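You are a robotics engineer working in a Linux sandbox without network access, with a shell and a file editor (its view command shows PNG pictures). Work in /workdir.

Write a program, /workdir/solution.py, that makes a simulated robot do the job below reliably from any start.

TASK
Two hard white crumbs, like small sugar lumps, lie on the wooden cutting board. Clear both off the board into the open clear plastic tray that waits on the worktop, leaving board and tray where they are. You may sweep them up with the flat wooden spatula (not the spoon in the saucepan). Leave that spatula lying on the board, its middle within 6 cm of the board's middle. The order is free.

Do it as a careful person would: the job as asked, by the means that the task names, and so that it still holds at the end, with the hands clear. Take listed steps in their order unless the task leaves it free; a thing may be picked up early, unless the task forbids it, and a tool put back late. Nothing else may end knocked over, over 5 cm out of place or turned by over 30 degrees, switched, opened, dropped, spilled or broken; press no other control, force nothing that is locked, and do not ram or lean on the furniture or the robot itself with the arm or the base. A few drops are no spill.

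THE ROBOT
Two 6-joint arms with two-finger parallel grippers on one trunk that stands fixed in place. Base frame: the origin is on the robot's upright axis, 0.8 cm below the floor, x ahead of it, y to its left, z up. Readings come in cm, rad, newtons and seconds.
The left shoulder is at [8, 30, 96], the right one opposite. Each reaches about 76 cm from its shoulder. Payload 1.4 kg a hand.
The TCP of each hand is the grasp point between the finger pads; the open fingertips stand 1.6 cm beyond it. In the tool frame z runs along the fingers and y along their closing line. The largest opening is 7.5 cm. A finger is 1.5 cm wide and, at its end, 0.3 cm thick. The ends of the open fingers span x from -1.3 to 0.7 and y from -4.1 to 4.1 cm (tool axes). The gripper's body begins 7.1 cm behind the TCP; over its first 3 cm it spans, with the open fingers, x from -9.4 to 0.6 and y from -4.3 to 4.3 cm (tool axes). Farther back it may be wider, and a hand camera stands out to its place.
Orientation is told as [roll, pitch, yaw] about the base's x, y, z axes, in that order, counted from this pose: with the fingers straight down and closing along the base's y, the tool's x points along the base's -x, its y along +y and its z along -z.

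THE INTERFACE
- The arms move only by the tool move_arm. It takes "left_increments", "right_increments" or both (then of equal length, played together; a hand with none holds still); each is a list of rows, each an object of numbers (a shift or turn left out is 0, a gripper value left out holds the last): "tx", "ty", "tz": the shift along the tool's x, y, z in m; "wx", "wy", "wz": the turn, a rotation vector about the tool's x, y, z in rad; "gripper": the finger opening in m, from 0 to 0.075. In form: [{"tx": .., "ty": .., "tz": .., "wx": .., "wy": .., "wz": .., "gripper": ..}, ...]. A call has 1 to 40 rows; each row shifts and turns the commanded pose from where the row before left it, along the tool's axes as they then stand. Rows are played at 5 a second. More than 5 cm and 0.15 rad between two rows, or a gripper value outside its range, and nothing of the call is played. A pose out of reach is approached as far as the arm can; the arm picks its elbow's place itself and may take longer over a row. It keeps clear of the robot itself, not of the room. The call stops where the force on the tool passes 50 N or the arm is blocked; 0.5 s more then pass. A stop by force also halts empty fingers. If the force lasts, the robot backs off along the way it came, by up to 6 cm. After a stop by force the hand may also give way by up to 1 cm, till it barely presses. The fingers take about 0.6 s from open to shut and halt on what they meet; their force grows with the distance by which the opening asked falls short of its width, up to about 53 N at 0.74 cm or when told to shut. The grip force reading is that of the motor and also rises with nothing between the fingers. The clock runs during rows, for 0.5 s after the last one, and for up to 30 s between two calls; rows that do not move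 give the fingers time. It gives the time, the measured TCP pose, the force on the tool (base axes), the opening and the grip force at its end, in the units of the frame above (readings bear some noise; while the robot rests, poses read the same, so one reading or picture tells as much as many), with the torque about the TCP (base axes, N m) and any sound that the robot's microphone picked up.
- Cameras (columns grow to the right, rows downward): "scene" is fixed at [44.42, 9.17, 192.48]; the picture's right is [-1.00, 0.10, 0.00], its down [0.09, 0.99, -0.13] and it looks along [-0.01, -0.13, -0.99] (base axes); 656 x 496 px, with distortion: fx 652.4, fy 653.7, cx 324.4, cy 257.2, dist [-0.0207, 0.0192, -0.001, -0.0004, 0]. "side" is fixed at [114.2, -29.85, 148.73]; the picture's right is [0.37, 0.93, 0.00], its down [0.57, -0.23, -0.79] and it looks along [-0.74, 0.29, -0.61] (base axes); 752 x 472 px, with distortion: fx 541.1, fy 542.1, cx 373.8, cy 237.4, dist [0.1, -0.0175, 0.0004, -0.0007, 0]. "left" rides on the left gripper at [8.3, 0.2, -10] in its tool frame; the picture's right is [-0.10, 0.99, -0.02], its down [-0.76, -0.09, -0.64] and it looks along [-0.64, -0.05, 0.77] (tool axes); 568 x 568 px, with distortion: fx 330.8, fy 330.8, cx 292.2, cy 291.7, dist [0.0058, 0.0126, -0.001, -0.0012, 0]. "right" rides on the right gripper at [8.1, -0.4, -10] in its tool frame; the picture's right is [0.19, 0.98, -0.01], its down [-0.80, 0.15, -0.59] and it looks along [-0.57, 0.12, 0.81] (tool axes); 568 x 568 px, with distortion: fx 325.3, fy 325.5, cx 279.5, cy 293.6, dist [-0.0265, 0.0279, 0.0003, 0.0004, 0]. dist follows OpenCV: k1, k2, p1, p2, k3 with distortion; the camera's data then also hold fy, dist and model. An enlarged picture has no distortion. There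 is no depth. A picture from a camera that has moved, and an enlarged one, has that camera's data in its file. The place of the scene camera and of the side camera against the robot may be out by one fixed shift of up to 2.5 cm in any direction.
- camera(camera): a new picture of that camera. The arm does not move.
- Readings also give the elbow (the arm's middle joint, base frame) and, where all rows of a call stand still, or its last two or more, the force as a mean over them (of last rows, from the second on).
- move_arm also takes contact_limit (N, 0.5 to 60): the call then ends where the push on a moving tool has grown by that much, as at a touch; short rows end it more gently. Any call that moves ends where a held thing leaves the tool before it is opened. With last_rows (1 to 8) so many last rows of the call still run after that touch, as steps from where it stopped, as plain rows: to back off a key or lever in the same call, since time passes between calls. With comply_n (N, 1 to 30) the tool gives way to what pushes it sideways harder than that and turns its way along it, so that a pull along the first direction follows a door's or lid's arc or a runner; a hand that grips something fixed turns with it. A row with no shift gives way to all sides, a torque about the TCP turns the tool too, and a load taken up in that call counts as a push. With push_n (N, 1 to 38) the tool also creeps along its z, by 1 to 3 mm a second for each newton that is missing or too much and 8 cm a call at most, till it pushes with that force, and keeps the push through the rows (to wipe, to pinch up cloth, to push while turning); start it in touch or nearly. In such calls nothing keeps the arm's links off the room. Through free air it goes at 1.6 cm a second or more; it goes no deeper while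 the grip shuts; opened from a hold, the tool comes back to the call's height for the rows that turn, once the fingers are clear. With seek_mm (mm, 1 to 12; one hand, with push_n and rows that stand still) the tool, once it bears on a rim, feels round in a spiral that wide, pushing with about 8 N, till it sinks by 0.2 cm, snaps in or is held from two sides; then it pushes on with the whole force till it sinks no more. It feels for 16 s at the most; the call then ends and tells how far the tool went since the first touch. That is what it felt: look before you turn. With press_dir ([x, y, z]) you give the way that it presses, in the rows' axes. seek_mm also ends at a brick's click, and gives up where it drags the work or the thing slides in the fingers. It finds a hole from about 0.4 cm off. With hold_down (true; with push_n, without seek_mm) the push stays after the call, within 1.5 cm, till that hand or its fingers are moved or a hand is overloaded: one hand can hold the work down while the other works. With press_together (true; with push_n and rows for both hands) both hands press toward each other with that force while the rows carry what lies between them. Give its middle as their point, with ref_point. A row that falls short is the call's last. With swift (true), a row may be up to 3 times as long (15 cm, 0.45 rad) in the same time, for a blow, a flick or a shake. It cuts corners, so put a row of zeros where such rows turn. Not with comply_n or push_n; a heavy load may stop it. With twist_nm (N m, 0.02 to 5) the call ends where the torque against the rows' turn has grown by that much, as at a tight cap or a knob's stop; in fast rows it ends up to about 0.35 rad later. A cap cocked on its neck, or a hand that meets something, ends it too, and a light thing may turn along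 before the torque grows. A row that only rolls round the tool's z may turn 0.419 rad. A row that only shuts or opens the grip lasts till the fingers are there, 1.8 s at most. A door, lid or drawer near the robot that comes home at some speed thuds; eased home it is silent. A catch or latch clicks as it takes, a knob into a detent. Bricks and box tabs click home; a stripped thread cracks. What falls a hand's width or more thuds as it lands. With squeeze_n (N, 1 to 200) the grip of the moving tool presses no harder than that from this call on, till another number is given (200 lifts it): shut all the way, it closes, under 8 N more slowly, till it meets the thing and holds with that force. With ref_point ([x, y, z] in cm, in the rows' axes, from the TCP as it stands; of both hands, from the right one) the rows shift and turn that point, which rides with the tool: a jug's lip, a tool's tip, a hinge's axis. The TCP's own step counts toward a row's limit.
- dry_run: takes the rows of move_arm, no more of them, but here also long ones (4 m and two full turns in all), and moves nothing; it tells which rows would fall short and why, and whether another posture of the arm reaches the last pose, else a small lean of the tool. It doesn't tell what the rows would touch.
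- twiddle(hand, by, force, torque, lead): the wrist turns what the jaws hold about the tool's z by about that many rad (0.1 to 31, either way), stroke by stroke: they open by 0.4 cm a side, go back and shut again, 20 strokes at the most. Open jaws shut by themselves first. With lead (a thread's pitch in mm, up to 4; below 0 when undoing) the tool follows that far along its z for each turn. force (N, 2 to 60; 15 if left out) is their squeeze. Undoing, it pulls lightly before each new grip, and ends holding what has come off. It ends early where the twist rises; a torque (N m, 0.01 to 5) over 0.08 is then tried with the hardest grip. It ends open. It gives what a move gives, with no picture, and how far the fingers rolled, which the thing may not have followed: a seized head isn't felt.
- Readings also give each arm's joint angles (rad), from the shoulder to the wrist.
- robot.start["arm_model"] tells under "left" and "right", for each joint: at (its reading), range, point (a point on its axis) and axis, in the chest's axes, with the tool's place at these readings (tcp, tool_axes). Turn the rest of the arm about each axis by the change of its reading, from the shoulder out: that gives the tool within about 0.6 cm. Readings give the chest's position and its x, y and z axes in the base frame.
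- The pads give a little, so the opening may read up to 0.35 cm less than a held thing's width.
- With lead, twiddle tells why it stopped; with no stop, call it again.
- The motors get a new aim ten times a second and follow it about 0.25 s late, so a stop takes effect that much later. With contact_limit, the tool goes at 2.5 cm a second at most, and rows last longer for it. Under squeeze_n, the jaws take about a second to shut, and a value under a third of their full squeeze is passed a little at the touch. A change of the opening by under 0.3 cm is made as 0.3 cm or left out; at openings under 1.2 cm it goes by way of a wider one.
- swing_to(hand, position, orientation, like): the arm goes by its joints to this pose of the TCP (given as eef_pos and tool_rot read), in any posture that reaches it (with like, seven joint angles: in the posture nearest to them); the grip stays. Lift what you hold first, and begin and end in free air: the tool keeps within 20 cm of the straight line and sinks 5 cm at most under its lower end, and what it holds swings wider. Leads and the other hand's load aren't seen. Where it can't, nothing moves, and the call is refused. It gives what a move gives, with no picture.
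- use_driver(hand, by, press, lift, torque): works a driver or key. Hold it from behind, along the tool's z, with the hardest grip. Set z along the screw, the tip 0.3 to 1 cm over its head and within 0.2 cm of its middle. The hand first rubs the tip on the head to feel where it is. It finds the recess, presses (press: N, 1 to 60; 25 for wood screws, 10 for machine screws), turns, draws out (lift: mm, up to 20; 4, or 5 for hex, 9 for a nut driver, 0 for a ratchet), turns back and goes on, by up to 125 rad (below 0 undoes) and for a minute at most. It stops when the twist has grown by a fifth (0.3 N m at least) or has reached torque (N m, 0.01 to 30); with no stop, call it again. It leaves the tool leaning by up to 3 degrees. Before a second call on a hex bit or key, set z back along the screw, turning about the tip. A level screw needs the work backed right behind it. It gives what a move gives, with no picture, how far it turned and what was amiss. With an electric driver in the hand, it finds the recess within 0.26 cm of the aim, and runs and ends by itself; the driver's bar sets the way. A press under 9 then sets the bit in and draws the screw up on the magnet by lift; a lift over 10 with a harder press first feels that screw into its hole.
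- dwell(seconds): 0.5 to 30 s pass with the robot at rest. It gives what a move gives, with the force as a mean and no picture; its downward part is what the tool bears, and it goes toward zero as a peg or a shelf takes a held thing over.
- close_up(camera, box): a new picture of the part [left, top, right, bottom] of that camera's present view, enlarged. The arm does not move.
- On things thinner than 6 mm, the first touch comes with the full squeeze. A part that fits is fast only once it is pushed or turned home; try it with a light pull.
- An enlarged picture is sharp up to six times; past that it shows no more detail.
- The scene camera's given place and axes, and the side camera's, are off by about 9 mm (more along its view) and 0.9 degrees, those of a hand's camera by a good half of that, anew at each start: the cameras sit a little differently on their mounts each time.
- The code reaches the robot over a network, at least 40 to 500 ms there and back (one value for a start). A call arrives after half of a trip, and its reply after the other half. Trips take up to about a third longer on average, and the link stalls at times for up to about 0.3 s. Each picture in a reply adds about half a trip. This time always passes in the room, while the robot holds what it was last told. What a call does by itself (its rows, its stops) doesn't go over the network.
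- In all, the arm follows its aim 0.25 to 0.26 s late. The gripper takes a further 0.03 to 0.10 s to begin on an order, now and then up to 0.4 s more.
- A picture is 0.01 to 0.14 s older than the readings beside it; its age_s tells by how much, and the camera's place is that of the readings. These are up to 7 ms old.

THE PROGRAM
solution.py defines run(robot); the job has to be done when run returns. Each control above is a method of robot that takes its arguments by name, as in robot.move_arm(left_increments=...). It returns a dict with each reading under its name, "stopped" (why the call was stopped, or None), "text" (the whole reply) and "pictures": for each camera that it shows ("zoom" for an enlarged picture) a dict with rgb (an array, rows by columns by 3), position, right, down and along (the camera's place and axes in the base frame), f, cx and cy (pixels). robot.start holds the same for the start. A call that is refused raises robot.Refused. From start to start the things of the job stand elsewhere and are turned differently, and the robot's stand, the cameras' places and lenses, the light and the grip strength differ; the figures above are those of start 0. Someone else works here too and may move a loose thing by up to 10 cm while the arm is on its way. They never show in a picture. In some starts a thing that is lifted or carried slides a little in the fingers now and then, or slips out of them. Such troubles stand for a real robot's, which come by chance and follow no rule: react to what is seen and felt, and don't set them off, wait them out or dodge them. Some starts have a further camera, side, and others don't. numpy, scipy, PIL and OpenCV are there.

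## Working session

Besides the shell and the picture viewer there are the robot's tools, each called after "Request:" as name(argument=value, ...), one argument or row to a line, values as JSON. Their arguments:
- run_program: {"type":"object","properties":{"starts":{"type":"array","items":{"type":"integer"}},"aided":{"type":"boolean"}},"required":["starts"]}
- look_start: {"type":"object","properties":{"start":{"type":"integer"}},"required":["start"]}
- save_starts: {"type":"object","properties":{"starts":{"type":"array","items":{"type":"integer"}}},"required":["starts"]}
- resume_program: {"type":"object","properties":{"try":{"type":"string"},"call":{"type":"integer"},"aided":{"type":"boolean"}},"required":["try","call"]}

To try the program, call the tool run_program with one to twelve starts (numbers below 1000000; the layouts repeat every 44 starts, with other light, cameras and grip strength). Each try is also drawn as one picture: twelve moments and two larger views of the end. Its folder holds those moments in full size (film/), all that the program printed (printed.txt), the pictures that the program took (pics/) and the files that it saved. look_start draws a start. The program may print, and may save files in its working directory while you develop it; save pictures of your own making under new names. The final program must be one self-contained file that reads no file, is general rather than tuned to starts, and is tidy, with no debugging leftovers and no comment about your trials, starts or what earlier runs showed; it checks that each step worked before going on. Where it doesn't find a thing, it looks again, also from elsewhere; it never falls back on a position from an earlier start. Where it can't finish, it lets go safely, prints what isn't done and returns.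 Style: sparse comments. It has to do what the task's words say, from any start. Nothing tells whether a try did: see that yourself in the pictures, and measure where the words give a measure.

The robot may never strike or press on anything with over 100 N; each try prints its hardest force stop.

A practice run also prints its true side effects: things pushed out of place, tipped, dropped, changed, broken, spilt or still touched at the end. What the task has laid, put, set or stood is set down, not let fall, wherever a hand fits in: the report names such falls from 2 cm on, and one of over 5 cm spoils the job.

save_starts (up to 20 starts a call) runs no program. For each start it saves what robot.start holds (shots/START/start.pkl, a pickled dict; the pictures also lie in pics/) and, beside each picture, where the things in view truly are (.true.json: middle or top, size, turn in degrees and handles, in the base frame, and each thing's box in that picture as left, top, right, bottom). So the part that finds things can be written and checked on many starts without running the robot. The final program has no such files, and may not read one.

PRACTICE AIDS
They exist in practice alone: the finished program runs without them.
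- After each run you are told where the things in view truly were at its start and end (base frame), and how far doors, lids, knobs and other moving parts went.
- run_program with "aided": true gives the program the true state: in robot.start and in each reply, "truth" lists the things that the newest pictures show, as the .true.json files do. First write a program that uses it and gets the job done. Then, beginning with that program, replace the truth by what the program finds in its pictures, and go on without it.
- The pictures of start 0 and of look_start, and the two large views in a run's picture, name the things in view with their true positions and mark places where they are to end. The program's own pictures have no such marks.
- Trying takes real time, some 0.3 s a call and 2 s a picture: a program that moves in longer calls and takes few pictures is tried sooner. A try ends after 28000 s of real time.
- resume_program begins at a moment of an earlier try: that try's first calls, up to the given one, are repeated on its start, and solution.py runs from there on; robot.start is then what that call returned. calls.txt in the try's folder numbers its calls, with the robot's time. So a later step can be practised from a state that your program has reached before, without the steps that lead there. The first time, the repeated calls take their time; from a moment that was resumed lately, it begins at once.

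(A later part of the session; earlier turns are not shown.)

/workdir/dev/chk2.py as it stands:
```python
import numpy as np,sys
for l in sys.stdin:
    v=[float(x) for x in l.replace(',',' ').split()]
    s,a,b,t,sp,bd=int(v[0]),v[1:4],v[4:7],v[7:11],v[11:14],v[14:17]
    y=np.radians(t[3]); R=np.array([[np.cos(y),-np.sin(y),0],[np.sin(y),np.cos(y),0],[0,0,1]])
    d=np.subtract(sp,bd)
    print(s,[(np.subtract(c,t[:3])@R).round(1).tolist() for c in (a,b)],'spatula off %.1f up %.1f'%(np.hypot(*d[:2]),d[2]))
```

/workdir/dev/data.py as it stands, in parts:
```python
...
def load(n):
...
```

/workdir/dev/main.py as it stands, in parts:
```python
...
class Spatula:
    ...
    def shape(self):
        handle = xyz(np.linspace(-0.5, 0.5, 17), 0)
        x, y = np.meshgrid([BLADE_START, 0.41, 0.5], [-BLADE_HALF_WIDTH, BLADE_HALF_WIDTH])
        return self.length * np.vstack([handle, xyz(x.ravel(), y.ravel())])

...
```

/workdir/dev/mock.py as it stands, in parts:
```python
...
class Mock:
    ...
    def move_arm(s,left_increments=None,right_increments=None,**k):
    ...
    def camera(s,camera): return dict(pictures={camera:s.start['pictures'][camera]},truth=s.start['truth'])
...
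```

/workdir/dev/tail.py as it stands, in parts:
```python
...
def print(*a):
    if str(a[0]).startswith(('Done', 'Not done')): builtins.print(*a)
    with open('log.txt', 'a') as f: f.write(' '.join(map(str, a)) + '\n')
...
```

Request:
run_program(
  starts=[4433,8834,13235,17636,22037,26438,30839,35240,39642,48443],
  aided=false,
)

```text
start 4433: the program ran to its end; ended at 427 s after 175 calls; force stops 0; side effects: none; picture: runs/024_start4433/film.png
truly, at the start (base frame, cm): sugar cube middle [64.5, 4.1, 88.3], turned -90.0 degrees; food box middle [55.4, 22.3, 88.4], turned -66.0 degrees; sugar cube middle [55.1, 4.1, 88.3], turned -90.0 degrees; wooden spatula middle [41.2, -5.8, 86.2], turned 80.0 degrees; board top [59.7, -6.3, 87.7], turned -90.0 degrees; front right ring knob middle [51.7, 32.7, 87.3], turned to 0.0 degrees (shut 0.0, open 160.0); front left ring knob middle [57.2, 32.9, 87.3], turned to 0.0 degrees (shut 0.0, open 160.0); small burner cap middle [51.6, 46.2, 87.9], turned -89.0 degrees; small burner crown middle [51.6, 46.2, 87.1], turned -89.0 degrees; utensil drawer middle [54.4, 31.3, 73.0], slid to 0.0 (shut 0.0, open 35.8); back left ring knob middle [62.6, 33.0, 87.3], turned to 0.0 degrees (shut 0.0, open 160.0); back right ring knob middle [67.8, 33.1, 87.3], turned to 0.0 degrees (shut 0.0, open 160.0); narrow pan support middle [62.5, 47.4, 87.8], turned -89.0 degrees; wooden board middle [59.7, -6.3, 86.7], turned -90.0 degrees; cloth drawer middle [55.1, -3.8, 72.9], slid to 0.0 (shut 0.0, open 35.8); wooden spoon middle [50.8, 64.0, 98.1], turned 53.0 degrees
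truly, at the end (base frame, cm): sugar cube middle [53.2, 27.2, 86.7], turned -171.0 degrees; food box middle [55.4, 22.3, 88.4], turned -66.0 degrees; sugar cube middle [54.8, 22.1, 86.7], turned 54.0 degrees; wooden spatula middle [59.2, -6.5, 88.2], turned 57.0 degrees; board top [59.8, -6.3, 87.7], turned -90.0 degrees; front right ring knob middle [51.7, 32.7, 87.3], turned to 0.0 degrees (shut 0.0, open 160.0); small burner cap middle [51.6, 46.2, 87.9], turned -89.0 degrees; small burner crown middle [51.6, 46.2, 87.1], turned -89.0 degrees; front left ring knob middle [57.2, 32.9, 87.3], turned to 0.0 degrees (shut 0.0, open 160.0)
truly, parts that move: front right ring knob turns from 0 (shut) to 160 (open) degrees: 0 at the start, 0 to 0 on the way, 0 at the end; front left ring knob turns from 0 (shut) to 160 (open) degrees: 0 at the start, 0 to 0 on the way, 0 at the end; utensil drawer slides from 0 (shut) to 358 (open) mm: 0 at the start, 0 to 0 on the way, 0 at the end; back left ring knob turns from 0 (shut) to 160 (open) degrees: 0 at the start, 0 to 0 on the way, 0 at the end; back right ring knob turns from 0 (shut) to 160 (open) degrees: 0 at the start, 0 to 0 on the way, 0 at the end; cloth drawer slides from 0 (shut) to 358 (open) mm: 0 at the start, 0 to 0 on the way, 0 at the end; cutlery drawer slides from 0 (shut) to 358 (open) mm: 0 at the start, 0 to 0 on the way, 0 at the end; hood fan button slides from 0 (shut) to 1 (open) mm: -0 at the start, -0 to -0 on the way, -0 at the end
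Done.

start 8834: the program ran to its end; ended at 508 s after 198 calls; force stops 0; side effects: none; picture: runs/024_start8834/film.png
truly, at the start (base frame, cm): sugar cube middle [63.3, -10.2, 86.1], turned -95.0 degrees; food box middle [68.6, 8.9, 86.3], turned -85.0 degrees; sugar cube middle [54.0, -9.4, 86.1], turned -95.0 degrees; wooden spatula middle [40.8, -14.5, 84.0], turned -96.0 degrees; board top [57.8, -20.0, 85.6], turned -95.0 degrees; small burner cap middle [50.3, 31.5, 85.8], turned -86.0 degrees; small burner crown middle [50.3, 31.5, 85.0], turned -86.0 degrees; wooden board middle [57.8, -20.0, 84.5], turned -95.0 degrees; front right ring knob middle [51.0, 18.2, 85.2], turned to 0.0 degrees (shut 0.0, open 160.0); cloth drawer middle [56.3, -17.7, 70.9], slid to 0.0 (shut 0.0, open 35.4); wooden spoon middle [48.5, 49.0, 95.8], turned 56.0 degrees; front left ring knob middle [56.5, 18.6, 85.2], turned to 0.0 degrees (shut 0.0, open 160.0); black saucepan middle [49.8, 47.0, 94.3], turned -82.0 degrees; narrow pan support middle [61.0, 33.3, 85.7], turned -86.0 degrees; large burner crown middle [48.6, 55.2, 85.0], turned -86.0 degrees; utensil drawer middle [53.8, 16.9, 71.0], slid to 0.0 (shut 0.0, open 35.4)
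truly, at the end (base frame, cm): sugar cube middle [70.2, 7.4, 84.6], turned 65.0 degrees; food box middle [68.6, 8.9, 86.3], turned -85.0 degrees; sugar cube middle [68.8, 5.9, 84.4], turned -116.0 degrees; wooden spatula middle [57.5, -20.4, 86.1], turned -122.0 degrees; board top [57.8, -20.0, 85.6], turned -95.0 degrees; wooden spoon middle [48.5, 49.0, 95.8], turned 56.0 degrees; small burner cap middle [50.3, 31.5, 85.8], turned -86.0 degrees; small burner crown middle [50.3, 31.5, 85.0], turned -86.0 degrees; black saucepan middle [49.8, 47.0, 94.3], turned -82.0 degrees; front right ring knob middle [51.0, 18.2, 85.2], turned to 0.0 degrees (shut 0.0, open 160.0)
truly, parts that move: front right ring knob turns from 0 (shut) to 160 (open) degrees: 0 at the start, 0 to 0 on the way, 0 at the end; cloth drawer slides from 0 (shut) to 354 (open) mm: 0 at the start, 0 to 0 on the way, 0 at the end; front left ring knob turns from 0 (shut) to 160 (open) degrees: 0 at the start, 0 to 0 on the way, 0 at the end; utensil drawer slides from 0 (shut) to 354 (open) mm: 0 at the start, 0 to 0 on the way, 0 at the end; back left ring knob turns from 0 (shut) to 160 (open) degrees: 0 at the start, 0 to 0 on the way, 0 at the end; cutlery drawer slides from 0 (shut) to 354 (open) mm: 0 at the start, 0 to 0 on the way, 0 at the end; dial turns from 0 (shut) to 355 (open) degrees: 0 at the start, 0 to 0 on the way, 0 at the end; back right ring knob turns from 0 (shut) to 160 (open) degrees: 0 at the start, 0 to 0 on the way, 0 at the end
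Done.

start 13235: the program ran to its end; ended at 724 s after 349 calls; force stops 0; side effects: none; picture: runs/024_start13235/film.png
truly, at the start (base frame, cm): sugar cube middle [72.4, 4.9, 99.9], turned -90.0 degrees; food box middle [79.2, 20.2, 100.1], turned -79.0 degrees; sugar cube middle [61.7, 4.8, 99.9], turned -90.0 degrees; wooden spatula middle [45.3, 7.1, 97.5], turned 72.0 degrees; board top [67.1, -6.9, 99.2], turned -90.0 degrees; front right ring knob middle [53.6, 30.5, 98.8], turned to 0.0 degrees (shut 0.0, open 160.0); small burner cap middle [53.2, 45.7, 99.4], turned -87.0 degrees; small burner crown middle [53.2, 45.7, 98.5], turned -87.0 degrees; front left ring knob middle [59.9, 30.8, 98.8], turned to 0.0 degrees (shut 0.0, open 160.0); utensil drawer middle [56.7, 28.9, 82.5], slid to 0.0 (shut 0.0, open 40.6); back left ring knob middle [66.0, 31.1, 98.8], turned to 0.0 degrees (shut 0.0, open 160.0); narrow pan support middle [65.5, 47.5, 99.4], turned -87.0 degrees; back right ring knob middle [71.9, 31.4, 98.8], turned to 0.0 degrees (shut 0.0, open 160.0); wooden spoon middle [51.7, 65.9, 111.0], turned 54.0 degrees
truly, at the end (base frame, cm): sugar cube middle [79.3, 25.4, 97.9], turned -52.0 degrees; food box middle [79.2, 20.2, 100.1], turned -79.0 degrees; sugar cube middle [76.3, 21.7, 98.2], turned 90.0 degrees; wooden spatula middle [67.4, -6.2, 99.8], turned 47.0 degrees; board top [67.1, -6.9, 99.2], turned -90.0 degrees; front right ring knob middle [53.6, 30.5, 98.8], turned to 0.0 degrees (shut 0.0, open 160.0); small burner cap middle [53.2, 45.7, 99.4], turned -87.0 degrees; small burner crown middle [53.2, 45.7, 98.5], turned -87.0 degrees; front left ring knob middle [59.9, 30.8, 98.8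], turned to 0.0 degrees (shut 0.0, open 160.0); back left ring knob middle [66.0, 31.1, 98.8], turned to 0.0 degrees (shut 0.0, open 160.0); wooden spoon middle [51.7, 65.9, 111.0], turned 54.0 degrees
truly, parts that move: front right ring knob turns from 0 (shut) to 160 (open) degrees: 0 at the start, 0 to 0 on the way, 0 at the end; front left ring knob turns from 0 (shut) to 160 (open) degrees: 0 at the start, 0 to 0 on the way, 0 at the end; utensil drawer slides from 0 (shut) to 406 (open) mm: 0 at the start, 0 to 0 on the way, 0 at the end; back left ring knob turns from 0 (shut) to 160 (open) degrees: 0 at the start, 0 to 0 on the way, 0 at the end; back right ring knob turns from 0 (shut) to 160 (open) degrees: 0 at the start, 0 to 0 on the way, 0 at the end; cloth drawer slides from 0 (shut) to 406 (open) mm: 0 at the start, 0 to 0 on the way, 0 at the end; dial turns from 0 (shut) to 355 (open) degrees: 0 at the start, 0 to 0 on the way, 0 at the end; lighter button slides from 0 (shut) to 4 (open) mm: -0 at the start, -0 to -0 on the way, -0 at the end
Setback: the fingers did not come free.
Setback: the fingers did not come free.
Setback: the fingers did not come free.
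Setback: the right hand has lost its hold.
Done.

start 17636: the program ran to its end; ended at 429 s after 193 calls; force stops 0; side effects: none; picture: runs/024_start17636/film.png
truly, at the start (base frame, cm): sugar cube middle [64.0, -12.7, 85.9], turned -98.0 degrees; food box middle [66.3, 0.7, 86.1], turned -166.0 degrees; sugar cube middle [54.8, -11.4, 85.9], turned -98.0 degrees; wooden spatula middle [36.2, -18.3, 83.8], turned -97.0 degrees; board top [57.9, -22.2, 85.3], turned -98.0 degrees; small burner cap middle [50.8, 23.3, 85.5], turned -95.0 degrees; small burner crown middle [50.8, 23.3, 84.7], turned -95.0 degrees; front right ring knob middle [49.4, 10.1, 84.9], turned to 0.0 degrees (shut 0.0, open 160.0); wooden board middle [57.9, -22.2, 84.3], turned -98.0 degrees; front left ring knob middle [54.9, 9.7, 84.9], turned to 0.0 degrees (shut 0.0, open 160.0); narrow pan support middle [61.7, 23.4, 85.5], turned -95.0 degrees; wooden spoon middle [51.9, 41.0, 95.6], turned 47.0 degrees; back left ring knob middle [60.2, 9.2, 84.9], turned to 0.0 degrees (shut 0.0, open 160.0); utensil drawer middle [51.9, 8.4, 70.8], slid to 0.0 (shut 0.0, open 35.4); black saucepan middle [52.8, 38.8, 94.1], turned -91.0 degrees; large burner crown middle [53.0, 47.0, 84.7], turned -95.0 degrees
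truly, at the end (base frame, cm): sugar cube middle [68.5, 0.2, 84.2], turned 62.0 degrees; food box middle [66.3, 0.7, 86.1], turned -166.0 degrees; sugar cube middle [70.5, 0.1, 84.2], turned 79.0 degrees; wooden spatula middle [57.5, -22.4, 85.9], turned -122.0 degrees; board top [57.9, -22.2, 85.3], turned -98.0 degrees; wooden spoon middle [51.9, 41.0, 95.6], turned 47.0 degrees; small burner cap middle [50.8, 23.3, 85.5], turned -95.0 degrees; small burner crown middle [50.8, 23.3, 84.7], turned -95.0 degrees; black saucepan middle [52.8, 38.8, 94.1], turned -91.0 degrees
truly, parts that move: front right ring knob turns from 0 (shut) to 160 (open) degrees: 0 at the start, 0 to 0 on the way, 0 at the end; front left ring knob turns from 0 (shut) to 160 (open) degrees: 0 at the start, 0 to 0 on the way, 0 at the end; back left ring knob turns from 0 (shut) to 160 (open) degrees: 0 at the start, 0 to 0 on the way, 0 at the end; utensil drawer slides from 0 (shut) to 354 (open) mm: 0 at the start, 0 to 0 on the way, 0 at the end; back right ring knob turns from 0 (shut) to 160 (open) degrees: 0 at the start, 0 to 0 on the way, 0 at the end; dial turns from 0 (shut) to 355 (open) degrees: 0 at the start, 0 to 0 on the way, 0 at the end; cloth drawer slides from 0 (shut) to 354 (open) mm: 0 at the start, 0 to 0 on the way, 0 at the end; lighter button slides from 0 (shut) to 4 (open) mm: -0 at the start, -0 to -0 on the way, -0 at the end
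Done.

start 22037: the program ran to its end; ended at 596 s after 239 calls; force stops 0; side effects: none; picture: runs/024_start22037/film.png
truly, at the start (base frame, cm): sugar cube middle [66.5, -3.5, 89.4], turned -105.0 degrees; food box middle [52.6, 11.7, 89.5], turned -3.0 degrees; sugar cube middle [57.3, -0.9, 89.4], turned -105.0 degrees; wooden spatula middle [41.7, -13.3, 87.2], turned -106.0 degrees; board top [59.1, -12.4, 88.8], turned -105.0 degrees; small burner crown middle [49.1, 35.0, 88.2], turned -89.0 degrees; small burner cap middle [49.1, 35.0, 89.0], turned -89.0 degrees; front right ring knob middle [49.0, 21.3, 88.4], turned to 0.0 degrees (shut 0.0, open 160.0); front left ring knob middle [54.6, 21.4, 88.4], turned to 0.0 degrees (shut 0.0, open 160.0); utensil drawer middle [51.7, 19.8, 73.8], slid to 0.0 (shut 0.0, open 36.5); cloth drawer middle [52.0, -15.9, 73.7], slid to 0.0 (shut 0.0, open 36.5); back left ring knob middle [60.1, 21.4, 88.4], turned to 0.0 degrees (shut 0.0, open 160.0); narrow pan support middle [60.2, 36.1, 89.0], turned -89.0 degrees; wooden spoon middle [48.5, 53.1, 99.4], turned 52.0 degrees; wooden board middle [59.1, -12.4, 87.8], turned -105.0 degrees; black saucepan middle [49.6, 51.0, 97.9], turned -85.0 degrees
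truly, at the end (base frame, cm): sugar cube middle [54.5, 11.1, 87.6], turned -51.0 degrees; food box middle [52.6, 11.7, 89.5], turned -3.0 degrees; sugar cube middle [50.6, 13.1, 87.6], turned -141.0 degrees; wooden spatula middle [59.4, -12.6, 89.4], turned -135.0 degrees; board top [59.1, -12.4, 88.8], turned -106.0 degrees; small burner cap middle [49.1, 35.0, 89.0], turned -89.0 degrees; wooden spoon middle [48.5, 53.1, 99.4], turned 52.0 degrees; small burner crown middle [49.1, 35.0, 88.2], turned -89.0 degrees; front right ring knob middle [49.0, 21.3, 88.4], turned to 0.0 degrees (shut 0.0, open 160.0); front left ring knob middle [54.6, 21.4, 88.4], turned to 0.0 degrees (shut 0.0, open 160.0); black saucepan middle [49.6, 51.0, 97.9], turned -85.0 degrees; narrow pan support middle [60.2, 36.1, 89.0], turned -89.0 degrees; back left ring knob middle [60.1, 21.4, 88.4], turned to 0.0 degrees (shut 0.0, open 160.0)
truly, parts that move: front right ring knob turns from 0 (shut) to 160 (open) degrees: 0 at the start, 0 to 0 on the way, 0 at the end; front left ring knob turns from 0 (shut) to 160 (open) degrees: 0 at the start, 0 to 0 on the way, 0 at the end; utensil drawer slides from 0 (shut) to 365 (open) mm: 0 at the start, 0 to 0 on the way, 0 at the end; cloth drawer slides from 0 (shut) to 365 (open) mm: 0 at the start, 0 to 0 on the way, 0 at the end; back left ring knob turns from 0 (shut) to 160 (open) degrees: 0 at the start, 0 to 0 on the way, 0 at the end; cutlery drawer slides from 0 (shut) to 365 (open) mm: 0 at the start, 0 to 0 on the way, 0 at the end; back right ring knob turns from 0 (shut) to 160 (open) degrees: 0 at the start, 0 to 0 on the way, 0 at the end; dial turns from 0 (shut) to 355 (open) degrees: 0 at the start, 0 to 0 on the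 way, 0 at the end
Setback: the spatula does not show at its place.
Setback: the right hand has lost its hold.
Done.

start 26438: the program ran to its end; ended at 611 s after 253 calls; force stops 0; side effects: none; picture: runs/024_start26438/film.png
truly, at the start (base frame, cm): sugar cube middle [67.8, -8.1, 95.4], turned -100.0 degrees; food box middle [59.9, 13.7, 95.6], turned 25.0 degrees; sugar cube middle [57.6, -6.2, 95.4], turned -100.0 degrees; wooden spatula middle [40.3, -8.4, 93.2], turned 93.0 degrees; board top [60.6, -18.3, 94.9], turned -100.0 degrees; wooden spoon middle [47.9, 58.3, 106.3], turned 56.0 degrees; small burner cap middle [49.9, 38.8, 95.1], turned -85.0 degrees; small burner crown middle [49.9, 38.8, 94.2], turned -85.0 degrees; black saucepan middle [49.3, 56.1, 104.6], turned -81.0 degrees; large burner crown middle [47.9, 65.2, 94.2], turned -85.0 degrees; cloth drawer middle [56.9, -15.7, 78.6], slid to 0.0 (shut 0.0, open 39.3); front right ring knob middle [50.8, 24.1, 94.4], turned to 0.0 degrees (shut 0.0, open 160.0); wooden board middle [60.6, -18.3, 93.7], turned -100.0 degrees; cutlery drawer middle [50.9, 59.0, 78.6], slid to 0.0 (shut 0.0, open 39.3); narrow pan support middle [61.8, 40.9, 95.0], turned -85.0 degrees; front left ring knob middle [56.9, 24.6, 94.4], turned to 0.0 degrees (shut 0.0, open 160.0)
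truly, at the end (base frame, cm): sugar cube middle [57.6, 13.4, 93.6], turned -66.0 degrees; food box middle [59.9, 13.7, 95.6], turned 25.0 degrees; sugar cube middle [64.5, 13.4, 93.6], turned -95.0 degrees; wooden spatula middle [60.1, -18.0, 95.4], turned 40.0 degrees; board top [60.6, -18.3, 94.9], turned -100.0 degrees; wooden spoon middle [47.9, 58.3, 106.3], turned 56.0 degrees; black saucepan middle [49.3, 56.1, 104.6], turned -81.0 degrees; small burner cap middle [49.9, 38.8, 95.1], turned -85.0 degrees; small burner crown middle [49.9, 38.8, 94.2], turned -85.0 degrees; front right ring knob middle [50.8, 24.1, 94.4], turned to 0.0 degrees (shut 0.0, open 160.0)
truly, parts that move: cloth drawer slides from 0 (shut) to 393 (open) mm: 0 at the start, 0 to 0 on the way, 0 at the end; front right ring knob turns from 0 (shut) to 160 (open) degrees: 0 at the start, 0 to 0 on the way, 0 at the end; cutlery drawer slides from 0 (shut) to 393 (open) mm: 0 at the start, 0 to 0 on the way, 0 at the end; front left ring knob turns from 0 (shut) to 160 (open) degrees: 0 at the start, 0 to 0 on the way, 0 at the end; dial turns from 0 (shut) to 355 (open) degrees: 0 at the start, 0 to 0 on the way, 0 at the end; back left ring knob turns from 0 (shut) to 160 (open) degrees: 0 at the start, 0 to 0 on the way, 0 at the end; back right ring knob turns from 0 (shut) to 160 (open) degrees: 0 at the start, 0 to 0 on the way, 0 at the end; utensil drawer slides from 0 (shut) to 393 (open) mm: 0 at the start, 0 to 0 on the way, 0 at the end
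Setback: the right hand has lost its hold.
Setback: the right hand has lost its hold.
Done.

start 30839: the program ran to its end; ended at 667 s after 300 calls; force stops 0; side effects: none; picture: runs/024_start30839/film.png
truly, at the start (base frame, cm): sugar cube middle [76.1, 12.0, 97.8], turned -82.0 degrees; food box middle [69.9, 31.1, 98.1], turned -8.0 degrees; sugar cube middle [65.7, 10.5, 97.8], turned -82.0 degrees; wooden spatula middle [52.0, 1.0, 95.5], turned -92.0 degrees; board top [72.5, -0.3, 97.2], turned -82.0 degrees; front right ring knob middle [52.6, 41.1, 96.8], turned to 0.0 degrees (shut 0.0, open 160.0); small burner cap middle [51.5, 56.1, 97.5], turned -85.0 degrees; small burner crown middle [51.5, 56.1, 96.6], turned -85.0 degrees; front left ring knob middle [58.8, 41.7, 96.8], turned to 0.0 degrees (shut 0.0, open 160.0); utensil drawer middle [55.8, 39.7, 80.7], slid to 0.0 (shut 0.0, open 40.2); wooden spoon middle [49.1, 76.0, 108.9], turned 57.0 degrees; back left ring knob middle [64.8, 42.2, 96.8], turned to 0.0 degrees (shut 0.0, open 160.0); narrow pan support middle [63.6, 58.4, 97.4], turned -85.0 degrees; black saucepan middle [50.6, 73.8, 107.2], turned -81.0 degrees
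truly, at the end (base frame, cm): sugar cube middle [70.0, 31.2, 95.9], turned -175.0 degrees; food box middle [69.9, 31.1, 98.1], turned -8.0 degrees; sugar cube middle [66.6, 31.0, 95.9], turned 82.0 degrees; wooden spatula middle [70.7, 2.6, 97.9], turned -30.0 degrees; board top [72.5, -0.3, 97.2], turned -82.0 degrees; front right ring knob middle [52.6, 41.1, 96.8], turned to 0.0 degrees (shut 0.0, open 160.0); small burner cap middle [51.5, 56.1, 97.5], turned -85.0 degrees; small burner crown middle [51.5, 56.1, 96.6], turned -85.0 degrees; front left ring knob middle [58.8, 41.7, 96.8], turned to 0.0 degrees (shut 0.0, open 160.0); wooden spoon middle [49.1, 76.0, 108.9], turned 57.0 degrees
truly, parts that move: front right ring knob turns from 0 (shut) to 160 (open) degrees: 0 at the start, 0 to 0 on the way, 0 at the end; front left ring knob turns from 0 (shut) to 160 (open) degrees: 0 at the start, 0 to 0 on the way, 0 at the end; utensil drawer slides from 0 (shut) to 402 (open) mm: 0 at the start, 0 to 0 on the way, 0 at the end; back left ring knob turns from 0 (shut) to 160 (open) degrees: 0 at the start, 0 to 0 on the way, 0 at the end; back right ring knob turns from 0 (shut) to 160 (open) degrees: 0 at the start, 0 to 0 on the way, 0 at the end; cloth drawer slides from 0 (shut) to 402 (open) mm: 0 at the start, 0 to 0 on the way, 0 at the end; lighter button slides from 0 (shut) to 4 (open) mm: -0 at the start, -0 to -0 on the way, -0 at the end; dial turns from 0 (shut) to 355 (open) degrees: 0 at the start, 0 to 0 on the way, 0 at the end
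Setback: the spatula does not show at its place.
Setback: the left hand has lost its hold.
Done.

start 35240: the program ran to its end; ended at 415 s after 173 calls; force stops 0; side effects: none; picture: runs/024_start35240/film.png
truly, at the start (base frame, cm): sugar cube middle [64.7, 2.2, 90.4], turned -107.0 degrees; food box middle [63.2, 15.2, 90.5], turned 171.0 degrees; sugar cube middle [55.4, 5.0, 90.4], turned -107.0 degrees; wooden spatula middle [36.7, 4.3, 88.3], turned 97.0 degrees; board top [57.0, -6.6, 89.8], turned -107.0 degrees; small burner crown middle [49.4, 39.4, 89.2], turned -92.0 degrees; small burner cap middle [49.4, 39.4, 90.1], turned -92.0 degrees; front right ring knob middle [48.7, 25.5, 89.4], turned to 0.0 degrees (shut 0.0, open 160.0); front left ring knob middle [54.4, 25.3, 89.4], turned to 0.0 degrees (shut 0.0, open 160.0); utensil drawer middle [51.4, 23.9, 74.6], slid to 0.0 (shut 0.0, open 37.0); wooden spoon middle [49.5, 57.8, 100.6], turned 50.0 degrees; narrow pan support middle [60.7, 40.1, 90.0], turned -92.0 degrees; back left ring knob middle [59.9, 25.2, 89.4], turned to 0.0 degrees (shut 0.0, open 160.0); cloth drawer middle [50.2, -12.3, 74.6], slid to 0.0 (shut 0.0, open 37.0); black saucepan middle [50.5, 55.6, 99.0], turned -88.0 degrees; cutlery drawer middle [52.4, 58.1, 74.6], slid to 0.0 (shut 0.0, open 37.0)
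truly, at the end (base frame, cm): sugar cube middle [63.6, 15.1, 88.8], turned -1.0 degrees; food box middle [63.2, 15.2, 90.5], turned 171.0 degrees; sugar cube middle [60.5, 15.8, 88.6], turned -93.0 degrees; wooden spatula middle [57.7, -6.3, 90.4], turned 43.0 degrees; board top [57.0, -6.6, 89.8], turned -107.0 degrees; small burner cap middle [49.4, 39.4, 90.1], turned -92.0 degrees; wooden spoon middle [49.5, 57.8, 100.6], turned 50.0 degrees; small burner crown middle [49.4, 39.4, 89.2], turned -92.0 degrees; front right ring knob middle [48.7, 25.5, 89.4], turned to 0.0 degrees (shut 0.0, open 160.0); front left ring knob middle [54.4, 25.3, 89.4], turned to 0.0 degrees (shut 0.0, open 160.0); black saucepan middle [50.5, 55.6, 99.0], turned -88.0 degrees; narrow pan support middle [60.7, 40.1, 90.0], turned -92.0 degrees; back left ring knob middle [59.9, 25.2, 89.4], turned to 0.0 degrees (shut 0.0, open 160.0)
truly, parts that move: front right ring knob turns from 0 (shut) to 160 (open) degrees: 0 at the start, 0 to 0 on the way, 0 at the end; front left ring knob turns from 0 (shut) to 160 (open) degrees: 0 at the start, 0 to 0 on the way, 0 at the end; utensil drawer slides from 0 (shut) to 370 (open) mm: 0 at the start, 0 to 0 on the way, 0 at the end; back left ring knob turns from 0 (shut) to 160 (open) degrees: 0 at the start, 0 to 0 on the way, 0 at the end; cloth drawer slides from 0 (shut) to 370 (open) mm: 0 at the start, 0 to 0 on the way, 0 at the end; cutlery drawer slides from 0 (shut) to 370 (open) mm: 0 at the start, 0 to 0 on the way, 0 at the end; back right ring knob turns from 0 (shut) to 160 (open) degrees: 0 at the start, 0 to 0 on the way, 0 at the end; dial turns from 0 (shut) to 355 (open) degrees: 0 at the start, 0 to 0 on the way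, 0 at the end
Done.

start 39642: the program ran to its end; ended at 434 s after 174 calls; force stops 0; side effects: none; picture: runs/024_start39642/film.png
truly, at the start (base frame, cm): sugar cube middle [64.0, -0.7, 85.1], turned -99.0 degrees; food box middle [58.5, 16.4, 85.2], turned 87.0 degrees; sugar cube middle [54.9, 0.7, 85.1], turned -99.0 degrees; wooden spatula middle [31.9, -6.0, 83.0], turned -65.0 degrees; board top [57.9, -10.0, 84.5], turned -99.0 degrees; front right ring knob middle [40.0, 27.3, 84.2], turned to 0.0 degrees (shut 0.0, open 160.0); front left ring knob middle [45.5, 27.3, 84.2], turned to 0.0 degrees (shut 0.0, open 160.0); small burner cap middle [40.4, 40.5, 84.7], turned -91.0 degrees; small burner crown middle [40.4, 40.5, 84.0], turned -91.0 degrees; back left ring knob middle [50.7, 27.2, 84.2], turned to 0.0 degrees (shut 0.0, open 160.0); narrow pan support middle [51.1, 41.3, 84.7], turned -91.0 degrees; back right ring knob middle [55.8, 27.2, 84.2], turned to 0.0 degrees (shut 0.0, open 160.0); back right burner cap middle [64.3, 40.5, 84.7], turned -93.0 degrees; back right burner crown middle [64.3, 40.5, 84.0], turned -91.0 degrees; wooden board middle [57.9, -10.0, 83.5], turned -99.0 degrees; black saucepan middle [41.2, 55.9, 93.2], turned -87.0 degrees
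truly, at the end (base frame, cm): sugar cube middle [56.0, 13.2, 83.6], turned -58.0 degrees; food box middle [58.5, 16.4, 85.2], turned 87.0 degrees; sugar cube middle [57.9, 16.4, 83.5], turned -98.0 degrees; wooden spatula middle [59.6, -10.7, 85.1], turned -133.0 degrees; board top [57.9, -10.0, 84.5], turned -99.0 degrees; front right ring knob middle [40.0, 27.3, 84.2], turned to 0.0 degrees (shut 0.0, open 160.0); small burner cap middle [40.4, 40.5, 84.7], turned -91.0 degrees; small burner crown middle [40.4, 40.5, 84.0], turned -91.0 degrees; front left ring knob middle [45.5, 27.3, 84.2], turned to 0.0 degrees (shut 0.0, open 160.0); back left ring knob middle [50.7, 27.2, 84.2], turned to 0.0 degrees (shut 0.0, open 160.0); narrow pan support middle [51.1, 41.3, 84.7], turned -91.0 degrees; back right ring knob middle [55.8, 27.2, 84.2], turned to 0.0 degrees (shut 0.0, open 160.0); black saucepan middle [41.2, 55.9, 93.2], turned -87.0 degrees
truly, parts that move: front right ring knob turns from 0 (shut) to 160 (open) degrees: 0 at the start, 0 to 0 on the way, 0 at the end; front left ring knob turns from 0 (shut) to 160 (open) degrees: 0 at the start, 0 to 0 on the way, 0 at the end; back left ring knob turns from 0 (shut) to 160 (open) degrees: 0 at the start, 0 to 0 on the way, 0 at the end; back right ring knob turns from 0 (shut) to 160 (open) degrees: 0 at the start, 0 to 0 on the way, 0 at the end; lighter button slides from 0 (shut) to 4 (open) mm: -0 at the start, -0 to -0 on the way, -0 at the end; hood fan button slides from 0 (shut) to 1 (open) mm: -0 at the start, -0 to -0 on the way, -0 at the end; hood light button slides from 0 (shut) to 1 (open) mm: -0 at the start, -0 to -0 on the way, -0 at the end; dial turns from 0 (shut) to 355 (open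) degrees: 0 at the start, 0 to 0 on the way, 0 at the end
Done.

start 48443: the program ran to its end; ended at 405 s after 164 calls; force stops 0; side effects: none; picture: runs/024_start48443/film.png
truly, at the start (base frame, cm): sugar cube middle [14.0, -86.9, 98.7], turned 176.0 degrees; food box middle [31.9, -80.3, 98.9], turned 89.0 degrees; sugar cube middle [14.8, -76.3, 98.7], turned 176.0 degrees; wooden spatula middle [17.9, -60.0, 96.3], turned -10.0 degrees; board top [2.8, -80.7, 98.1], turned 176.0 degrees; front right ring knob middle [39.7, -65.4, 97.6], turned to 0.0 degrees (shut 0.0, open 160.0); small burner crown middle [54.7, -64.1, 97.4], turned -174.0 degrees; small burner cap middle [54.7, -64.1, 98.3], turned -174.0 degrees; utensil drawer middle [38.3, -68.6, 81.5], slid to 0.0 (shut 0.0, open 40.2); front left ring knob middle [40.3, -71.6, 97.6], turned to 0.0 degrees (shut 0.0, open 160.0)
truly, at the end (base frame, cm): sugar cube middle [31.1, -80.6, 96.7], turned 45.0 degrees; food box middle [31.9, -80.3, 98.9], turned 89.0 degrees; sugar cube middle [34.1, -83.1, 96.7], turned 5.0 degrees; wooden spatula middle [2.9, -80.3, 98.7], turned -46.0 degrees; board top [2.8, -80.7, 98.1], turned 176.0 degrees; front right ring knob middle [39.7, -65.4, 97.6], turned to 0.0 degrees (shut 0.0, open 160.0)
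truly, parts that move: front right ring knob turns from 0 (shut) to 160 (open) degrees: 0 at the start, 0 to 0 on the way, 0 at the end; utensil drawer slides from 0 (shut) to 402 (open) mm: 0 at the start, 0 to 0 on the way, 0 at the end; front left ring knob turns from 0 (shut) to 160 (open) degrees: 0 at the start, 0 to 0 on the way, 0 at the end; cloth drawer slides from 0 (shut) to 402 (open) mm: 0 at the start, 0 to 0 on the way, 0 at the end; back left ring knob turns from 0 (shut) to 160 (open) degrees: 0 at the start, 0 to 0 on the way, 0 at the end; back right ring knob turns from 0 (shut) to 160 (open) degrees: 0 at the start, 0 to 0 on the way, 0 at the end; dial turns from 0 (shut) to 355 (open) degrees: 0 at the start, 0 to 0 on the way, 0 at the end; lighter button slides from 0 (shut) to 4 (open) mm: -0 at the start, -0 to -0 on the way, -0 at the end
Done.
```

```bash
cd /workdir; python3 dev/chk2.py <<'E'
4433 53.2 27.2 86.7 54.8 22.1 86.7 55.4 22.3 88.4 -66 59.2 -6.5 88.2 59.8 -6.3 87.7
8834 70.2 7.4 84.6 68.8 5.9 84.4 68.6 8.9 86.3 -85 57.5 -20.4 86.1 57.8 -20.0 85.6
13235 79.3 25.4 97.9 76.3 21.7 98.2 79.2 20.2 100.1 -79 67.4 -6.2 99.8 67.1 -6.9 99.2
17636 68.5 0.2 84.2 70.5 0.1 84.2 66.3 0.7 86.1 -166 57.5 -22.4 85.9 57.9 -22.2 85.3
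22037 54.5 11.1 87.6 50.6 13.1 87.6 52.6 11.7 89.5 -3 59.4 -12.6 89.4 59.1 -12.4 88.8
26438 57.6 13.4 93.6 64.5 13.4 93.6 59.9 13.7 95.6 25 60.1 -18.0 95.4 60.6 -18.3 94.9
30839 70.0 31.2 95.9 66.6 31.0 95.9 69.9 31.1 98.1 -8 70.7 2.6 97.9 72.5 -0.3 97.2
35240 63.6 15.1 88.8 60.5 15.8 88.6 63.2 15.2 90.5 171 57.7 -6.3 90.4 57.0 -6.6 89.8
39642 56.0 13.2 83.6 57.9 16.4 83.5 58.5 16.4 85.2 87 59.6 -10.7 85.1 57.9 -10.0 84.5
48443 31.1 -80.6 96.7 34.1 -83.1 96.7 31.9 -80.3 98.9 89 2.9 -80.3 98.7 2.8 -80.7 98.1
E
cp solution.py dev/final_44.py; cp -r src dev/src_final_44; ls runs/024_start13235/pics | grep png | sed 's/.png//' | tail -n +24 | tr '\n' ' '
```

```text
4433 [[-5.4, -0.0, -1.7], [-0.1, -0.6, -1.7]] spatula off 0.6 up 0.5
8834 [[1.6, 1.5, -1.7], [3.0, -0.1, -1.9]] spatula off 0.5 up 0.5
13235 [[-5.1, 1.1, -2.2], [-2.0, -2.6, -1.9]] spatula off 0.8 up 0.6
17636 [[-2.0, 1.0, -1.9], [-3.9, 1.6, -1.9]] spatula off 0.4 up 0.6
22037 [[1.9, -0.5, -1.9], [-2.1, 1.3, -1.9]] spatula off 0.4 up 0.6
26438 [[-2.2, 0.7, -2.0], [4.0, -2.2, -2.0]] spatula off 0.6 up 0.5
30839 [[0.1, 0.1, -2.2], [-3.3, -0.6, -2.2]] spatula off 3.4 up 0.7
35240 [[-0.4, 0.0, -1.7], [2.8, -0.2, -1.9]] spatula off 0.8 up 0.6
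39642 [[-3.3, 2.3, -1.6], [-0.0, 0.6, -1.7]] spatula off 1.8 up 0.6
48443 [[-0.3, 0.8, -2.2], [-2.8, -2.2, -2.2]] spatula off 0.4 up 0.6
068_left 071_left 075_left 088_left 089_zoom 090_zoom 099_left 101_left 104_left 106_left 109_zoom 110_zoom 114_left 115_zoom 116_zoom 125_left 127_left 130_left 132_left 135_zoom 136_zoom 140_left 141_zoom 142_zoom 151_left 153_left 156_left 158_left 161_zoom 162_zoom 166_left 167_zoom 168_zoom 177_left 180_left 182_left 184_left 187_zoom 188_zoom 193_right 194_zoom 195_zoom 210_right 212_right 214_right 217_right 220_zoom 221_zoom 224_right 227_right 230_right 231_zoom 232_zoom 243_right 259_right 260_zoom 261_zoom 263_right 278_right 280_right 283_right 285_right 288_zoom 289_zoom 293_right 294_zoom 295_zoom 307_right 323_right 324_zoom 325_zoom 327_right 342_right 344_right 347_right 349_right 352_zoom 353_zoom 357_left 369_left 370_zoom 371_zoom 381_left 383_left 385_left 388_left 391_zoom 392_zoom 
```

View /workdir/runs/024_start13235/film.png

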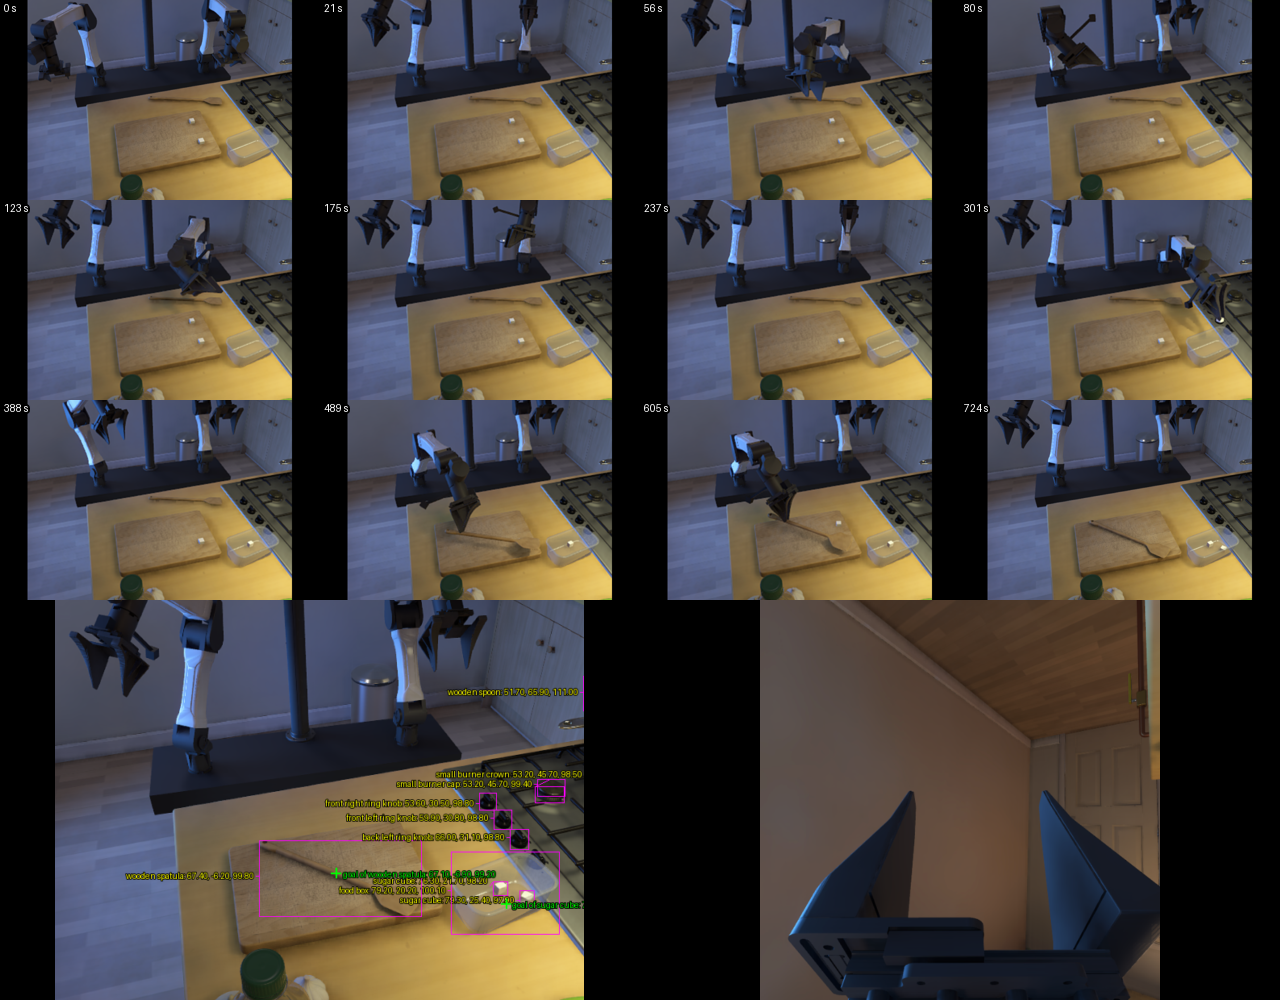

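```bash
cd /workdir; python3 - <<'E'
import cv2,numpy as np,json
d='runs/024_start13235/pics/'
a=[cv2.resize(cv2.imread(d+n+'_left.png')[150:430,150:430],(300,300)) for n in ('088','114','140','166')]
def z(n):
    im=cv2.imread(d+n+'_zoom.png'); s=300/max(im.shape[:2]); im=cv2.resize(im,None,fx=s,fy=s); o=np.zeros((300,300,3),np.uint8); o[:im.shape[0],:im.shape[1]]=im; return o
cv2.imwrite('dev/stuck.png',np.vstack([np.hstack(a),np.hstack([z(n) for n in ('090','116','142','168')])]))
j0=json.load(open(d+'000_left.json'))
def R(j): return np.column_stack([j['right'],j['down'],j['along']])
M=np.diag([-1.,1,-1]).T@R(j0)
for n in ('075','088','114','140','166','369'):
    r=R(json.load(open(d+n+'_left.json')))@M.T
    print(n,'tilt %.2f'%np.arccos(-r[2,2]),'closing line slope %.2f'%r[2,1])
E
```

```text
075 tilt 0.88 closing line slope -0.02
088 tilt 1.35 closing line slope -0.23
114 tilt 1.43 closing line slope -0.15
140 tilt 1.37 closing line slope -0.22
166 tilt 1.38 closing line slope 0.17
369 tilt 1.30 closing line slope -0.23
```

View /workdir/dev/stuck.png

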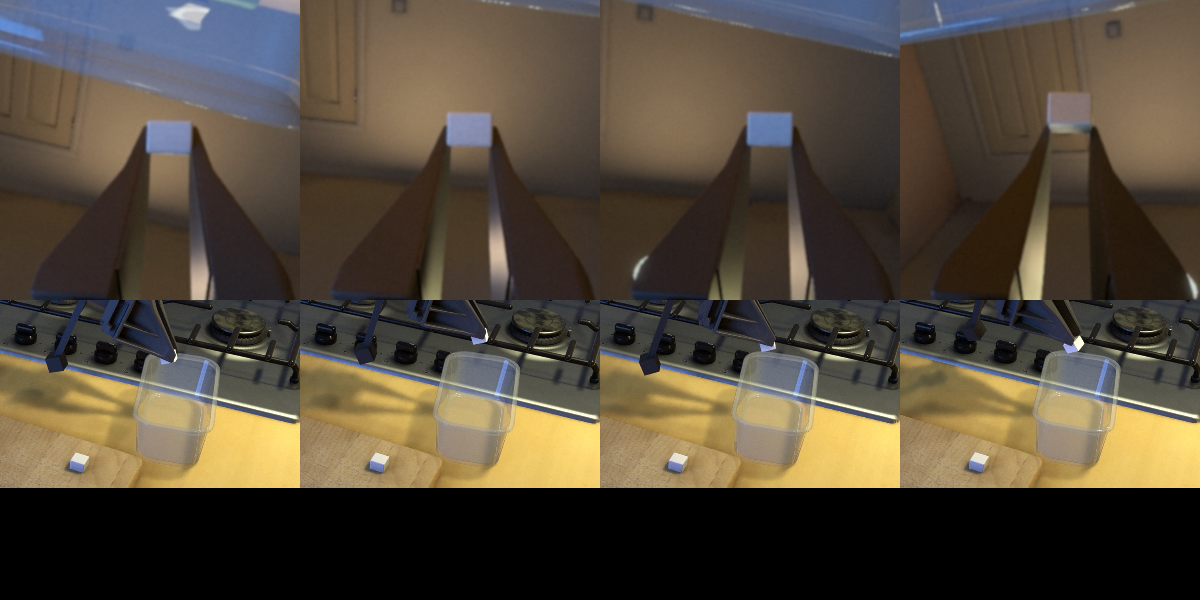

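```bash
cd /workdir; sed -n 74,90p runs/024_start13235/calls.txt | tr '\n' ';'
cat > solution.py <<'E'
def run(robot):
    def show(tag, r):
        t = r.get('truth') or []
        t = t['things'] if isinstance(t, dict) else t
        print(tag, r['time_s'], r['left_eef_pos'], 'gap', r['left_finger_gap'], 'F', r['left_gripper_force'], [x['centre'] for x in t if x['name'] == 'sugar cube'])
    show('start', robot.start)
    gap = robot.start['left_finger_gap']
    show('pic', robot.camera(camera='left'))
    for more in (1, 1, 1.6, 2.4):
        show('open+%.1f' % more, robot.move_arm(left_increments=[{'gripper': (gap + more) / 100}] * 4))
        show('pic', robot.camera(camera='left'))
    for _ in range(2):
        robot.dwell(seconds=3)
        show('pic', robot.camera(camera='left'))
E
```

```text
74 203.5 s move_arm;75 205.0 s move_arm;76 210.5 s move_arm;77 210.6 s camera;78 213.1 s move_arm;79 213.2 s camera;80 222.1 s move_arm;81 222.2 s camera;82 224.9 s move_arm;83 224.9 s camera;84 230.2 s move_arm;85 231.0 s swing_to;86 231.0 s close_up;87 231.2 s close_up;88 237.0 s move_arm;89 243.6 s move_arm;90 243.6 s camera;
```

```bash
cd /workdir; sed -n 62,76p runs/024_start13235/calls.txt | tr '\n' ';'
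```

```text
62 185.8 s move_arm;63 186.7 s move_arm;64 190.5 s move_arm;65 192.4 s move_arm;66 196.0 s move_arm;67 196.1 s camera;68 196.2 s close_up;69 196.4 s close_up;70 197.4 s move_arm;71 198.4 s move_arm;72 199.8 s move_arm;73 200.9 s move_arm;74 203.5 s move_arm;75 205.0 s move_arm;76 210.5 s move_arm;
```

Request:
resume_program(
  try="024_start13235",
  call=71,
  aided=true,
)

```text
start 13235: the program crashed; ended at 198 s after 1 calls; force stops 0; side effects: sugar cube is still touched; picture: runs/025_start13235/film.png
truly, at the start (base frame, cm): sugar cube middle [72.4, 4.9, 99.9], turned -90.0 degrees; food box middle [79.2, 20.2, 100.1], turned -79.0 degrees; sugar cube middle [61.7, 4.8, 99.9], turned -90.0 degrees; wooden spatula middle [45.3, 7.1, 97.5], turned 72.0 degrees; board top [67.1, -6.9, 99.2], turned -90.0 degrees; front right ring knob middle [53.6, 30.5, 98.8], turned to 0.0 degrees (shut 0.0, open 160.0); small burner cap middle [53.2, 45.7, 99.4], turned -87.0 degrees; small burner crown middle [53.2, 45.7, 98.5], turned -87.0 degrees; front left ring knob middle [59.9, 30.8, 98.8], turned to 0.0 degrees (shut 0.0, open 160.0); utensil drawer middle [56.7, 28.9, 82.5], slid to 0.0 (shut 0.0, open 40.6); back left ring knob middle [66.0, 31.1, 98.8], turned to 0.0 degrees (shut 0.0, open 160.0); narrow pan support middle [65.5, 47.5, 99.4], turned -87.0 degrees; back right ring knob middle [71.9, 31.4, 98.8], turned to 0.0 degrees (shut 0.0, open 160.0); wooden spoon middle [51.7, 65.9, 111.0], turned 54.0 degrees
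truly, at the end (base frame, cm): sugar cube middle [72.4, 4.9, 99.9], turned -90.0 degrees; food box middle [79.2, 20.2, 100.1], turned -79.0 degrees; sugar cube middle [76.8, 23.7, 104.5], turned -86.0 degrees; wooden spatula middle [45.3, 7.1, 97.5], turned 72.0 degrees; board top [67.1, -6.9, 99.2], turned -90.0 degrees; back right ring knob middle [71.9, 31.4, 98.8], turned to 0.0 degrees (shut 0.0, open 160.0); back left ring knob middle [66.0, 31.1, 98.8], turned to 0.0 degrees (shut 0.0, open 160.0); front left ring knob middle [59.9, 30.8, 98.8], turned to 0.0 degrees (shut 0.0, open 160.0); front right ring knob middle [53.6, 30.5, 98.8], turned to 0.0 degrees (shut 0.0, open 160.0); back right burner cap middle [80.8, 47.4, 99.4], turned -89.0 degrees; back right burner crown middle [80.8, 47.4, 98.5], turned -87.0 degrees; green gas lighter middle [99.8, 19.3, 98.0], turned -101.0 degrees; lighter button middle [101.0, 25.6, 99.4], slid to -0.0 (shut 0.0, open 0.4); narrow pan support middle [65.5, 47.5, 99.4], turned -87.0 degrees; small burner cap middle [53.2, 45.7, 99.4], turned -87.0 degrees; small burner crown middle [53.2, 45.7, 98.5], turned -87.0 degrees
truly, parts that move: front right ring knob turns from 0 (shut) to 160 (open) degrees: 0 at the start, 0 to 0 on the way, 0 at the end; front left ring knob turns from 0 (shut) to 160 (open) degrees: 0 at the start, 0 to 0 on the way, 0 at the end; utensil drawer slides from 0 (shut) to 406 (open) mm: 0 at the start, 0 to 0 on the way, 0 at the end; back left ring knob turns from 0 (shut) to 160 (open) degrees: 0 at the start, 0 to 0 on the way, 0 at the end; back right ring knob turns from 0 (shut) to 160 (open) degrees: 0 at the start, 0 to 0 on the way, 0 at the end; cloth drawer slides from 0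 (shut) to 406 (open) mm: 0 at the start, 0 to 0 on the way, 0 at the end; dial turns from 0 (shut) to 355 (open) degrees: 0 at the start, 0 to 0 on the way, 0 at the end; lighter button slides from 0 (shut) to 4 (open) mm: -0 at the start, -0 to -0 on the way, -0 at the end
start 198.4 [75.86, 23.79, 106.61] gap 1.71 F 16.0 [[72.4, 4.9, 99.9], [76.8, 23.7, 104.5]]
Traceback (most recent call last):
  File "solution.py", line 8, in run
    show('pic', robot.camera(camera='left'))
    ~~~~^^^^^^^^^^^^^^^^^^^^^^^^^^^^^^^^^^^^
  File "solution.py", line 5, in show
    print(tag, r['time_s'], r['left_eef_pos'], 'gap', r['left_finger_gap'], 'F', r['left_gripper_force'], [x['centre'] for x in t if x['name'] == 'sugar cube'])
               ~^^^^^^^^^^
KeyError: 'time_s'
```

```bash
cd /workdir; sed -i -E "s/r\['(time_s|left_eef_pos|left_finger_gap|left_gripper_force)'\]/r.get('\1')/g" solution.py; cat solution.py | sed -n 5p
```

```text
        print(tag, r.get('time_s'), r.get('left_eef_pos'), 'gap', r.get('left_finger_gap'), 'F', r.get('left_gripper_force'), [x['centre'] for x in t if x['name'] == 'sugar cube'])
```

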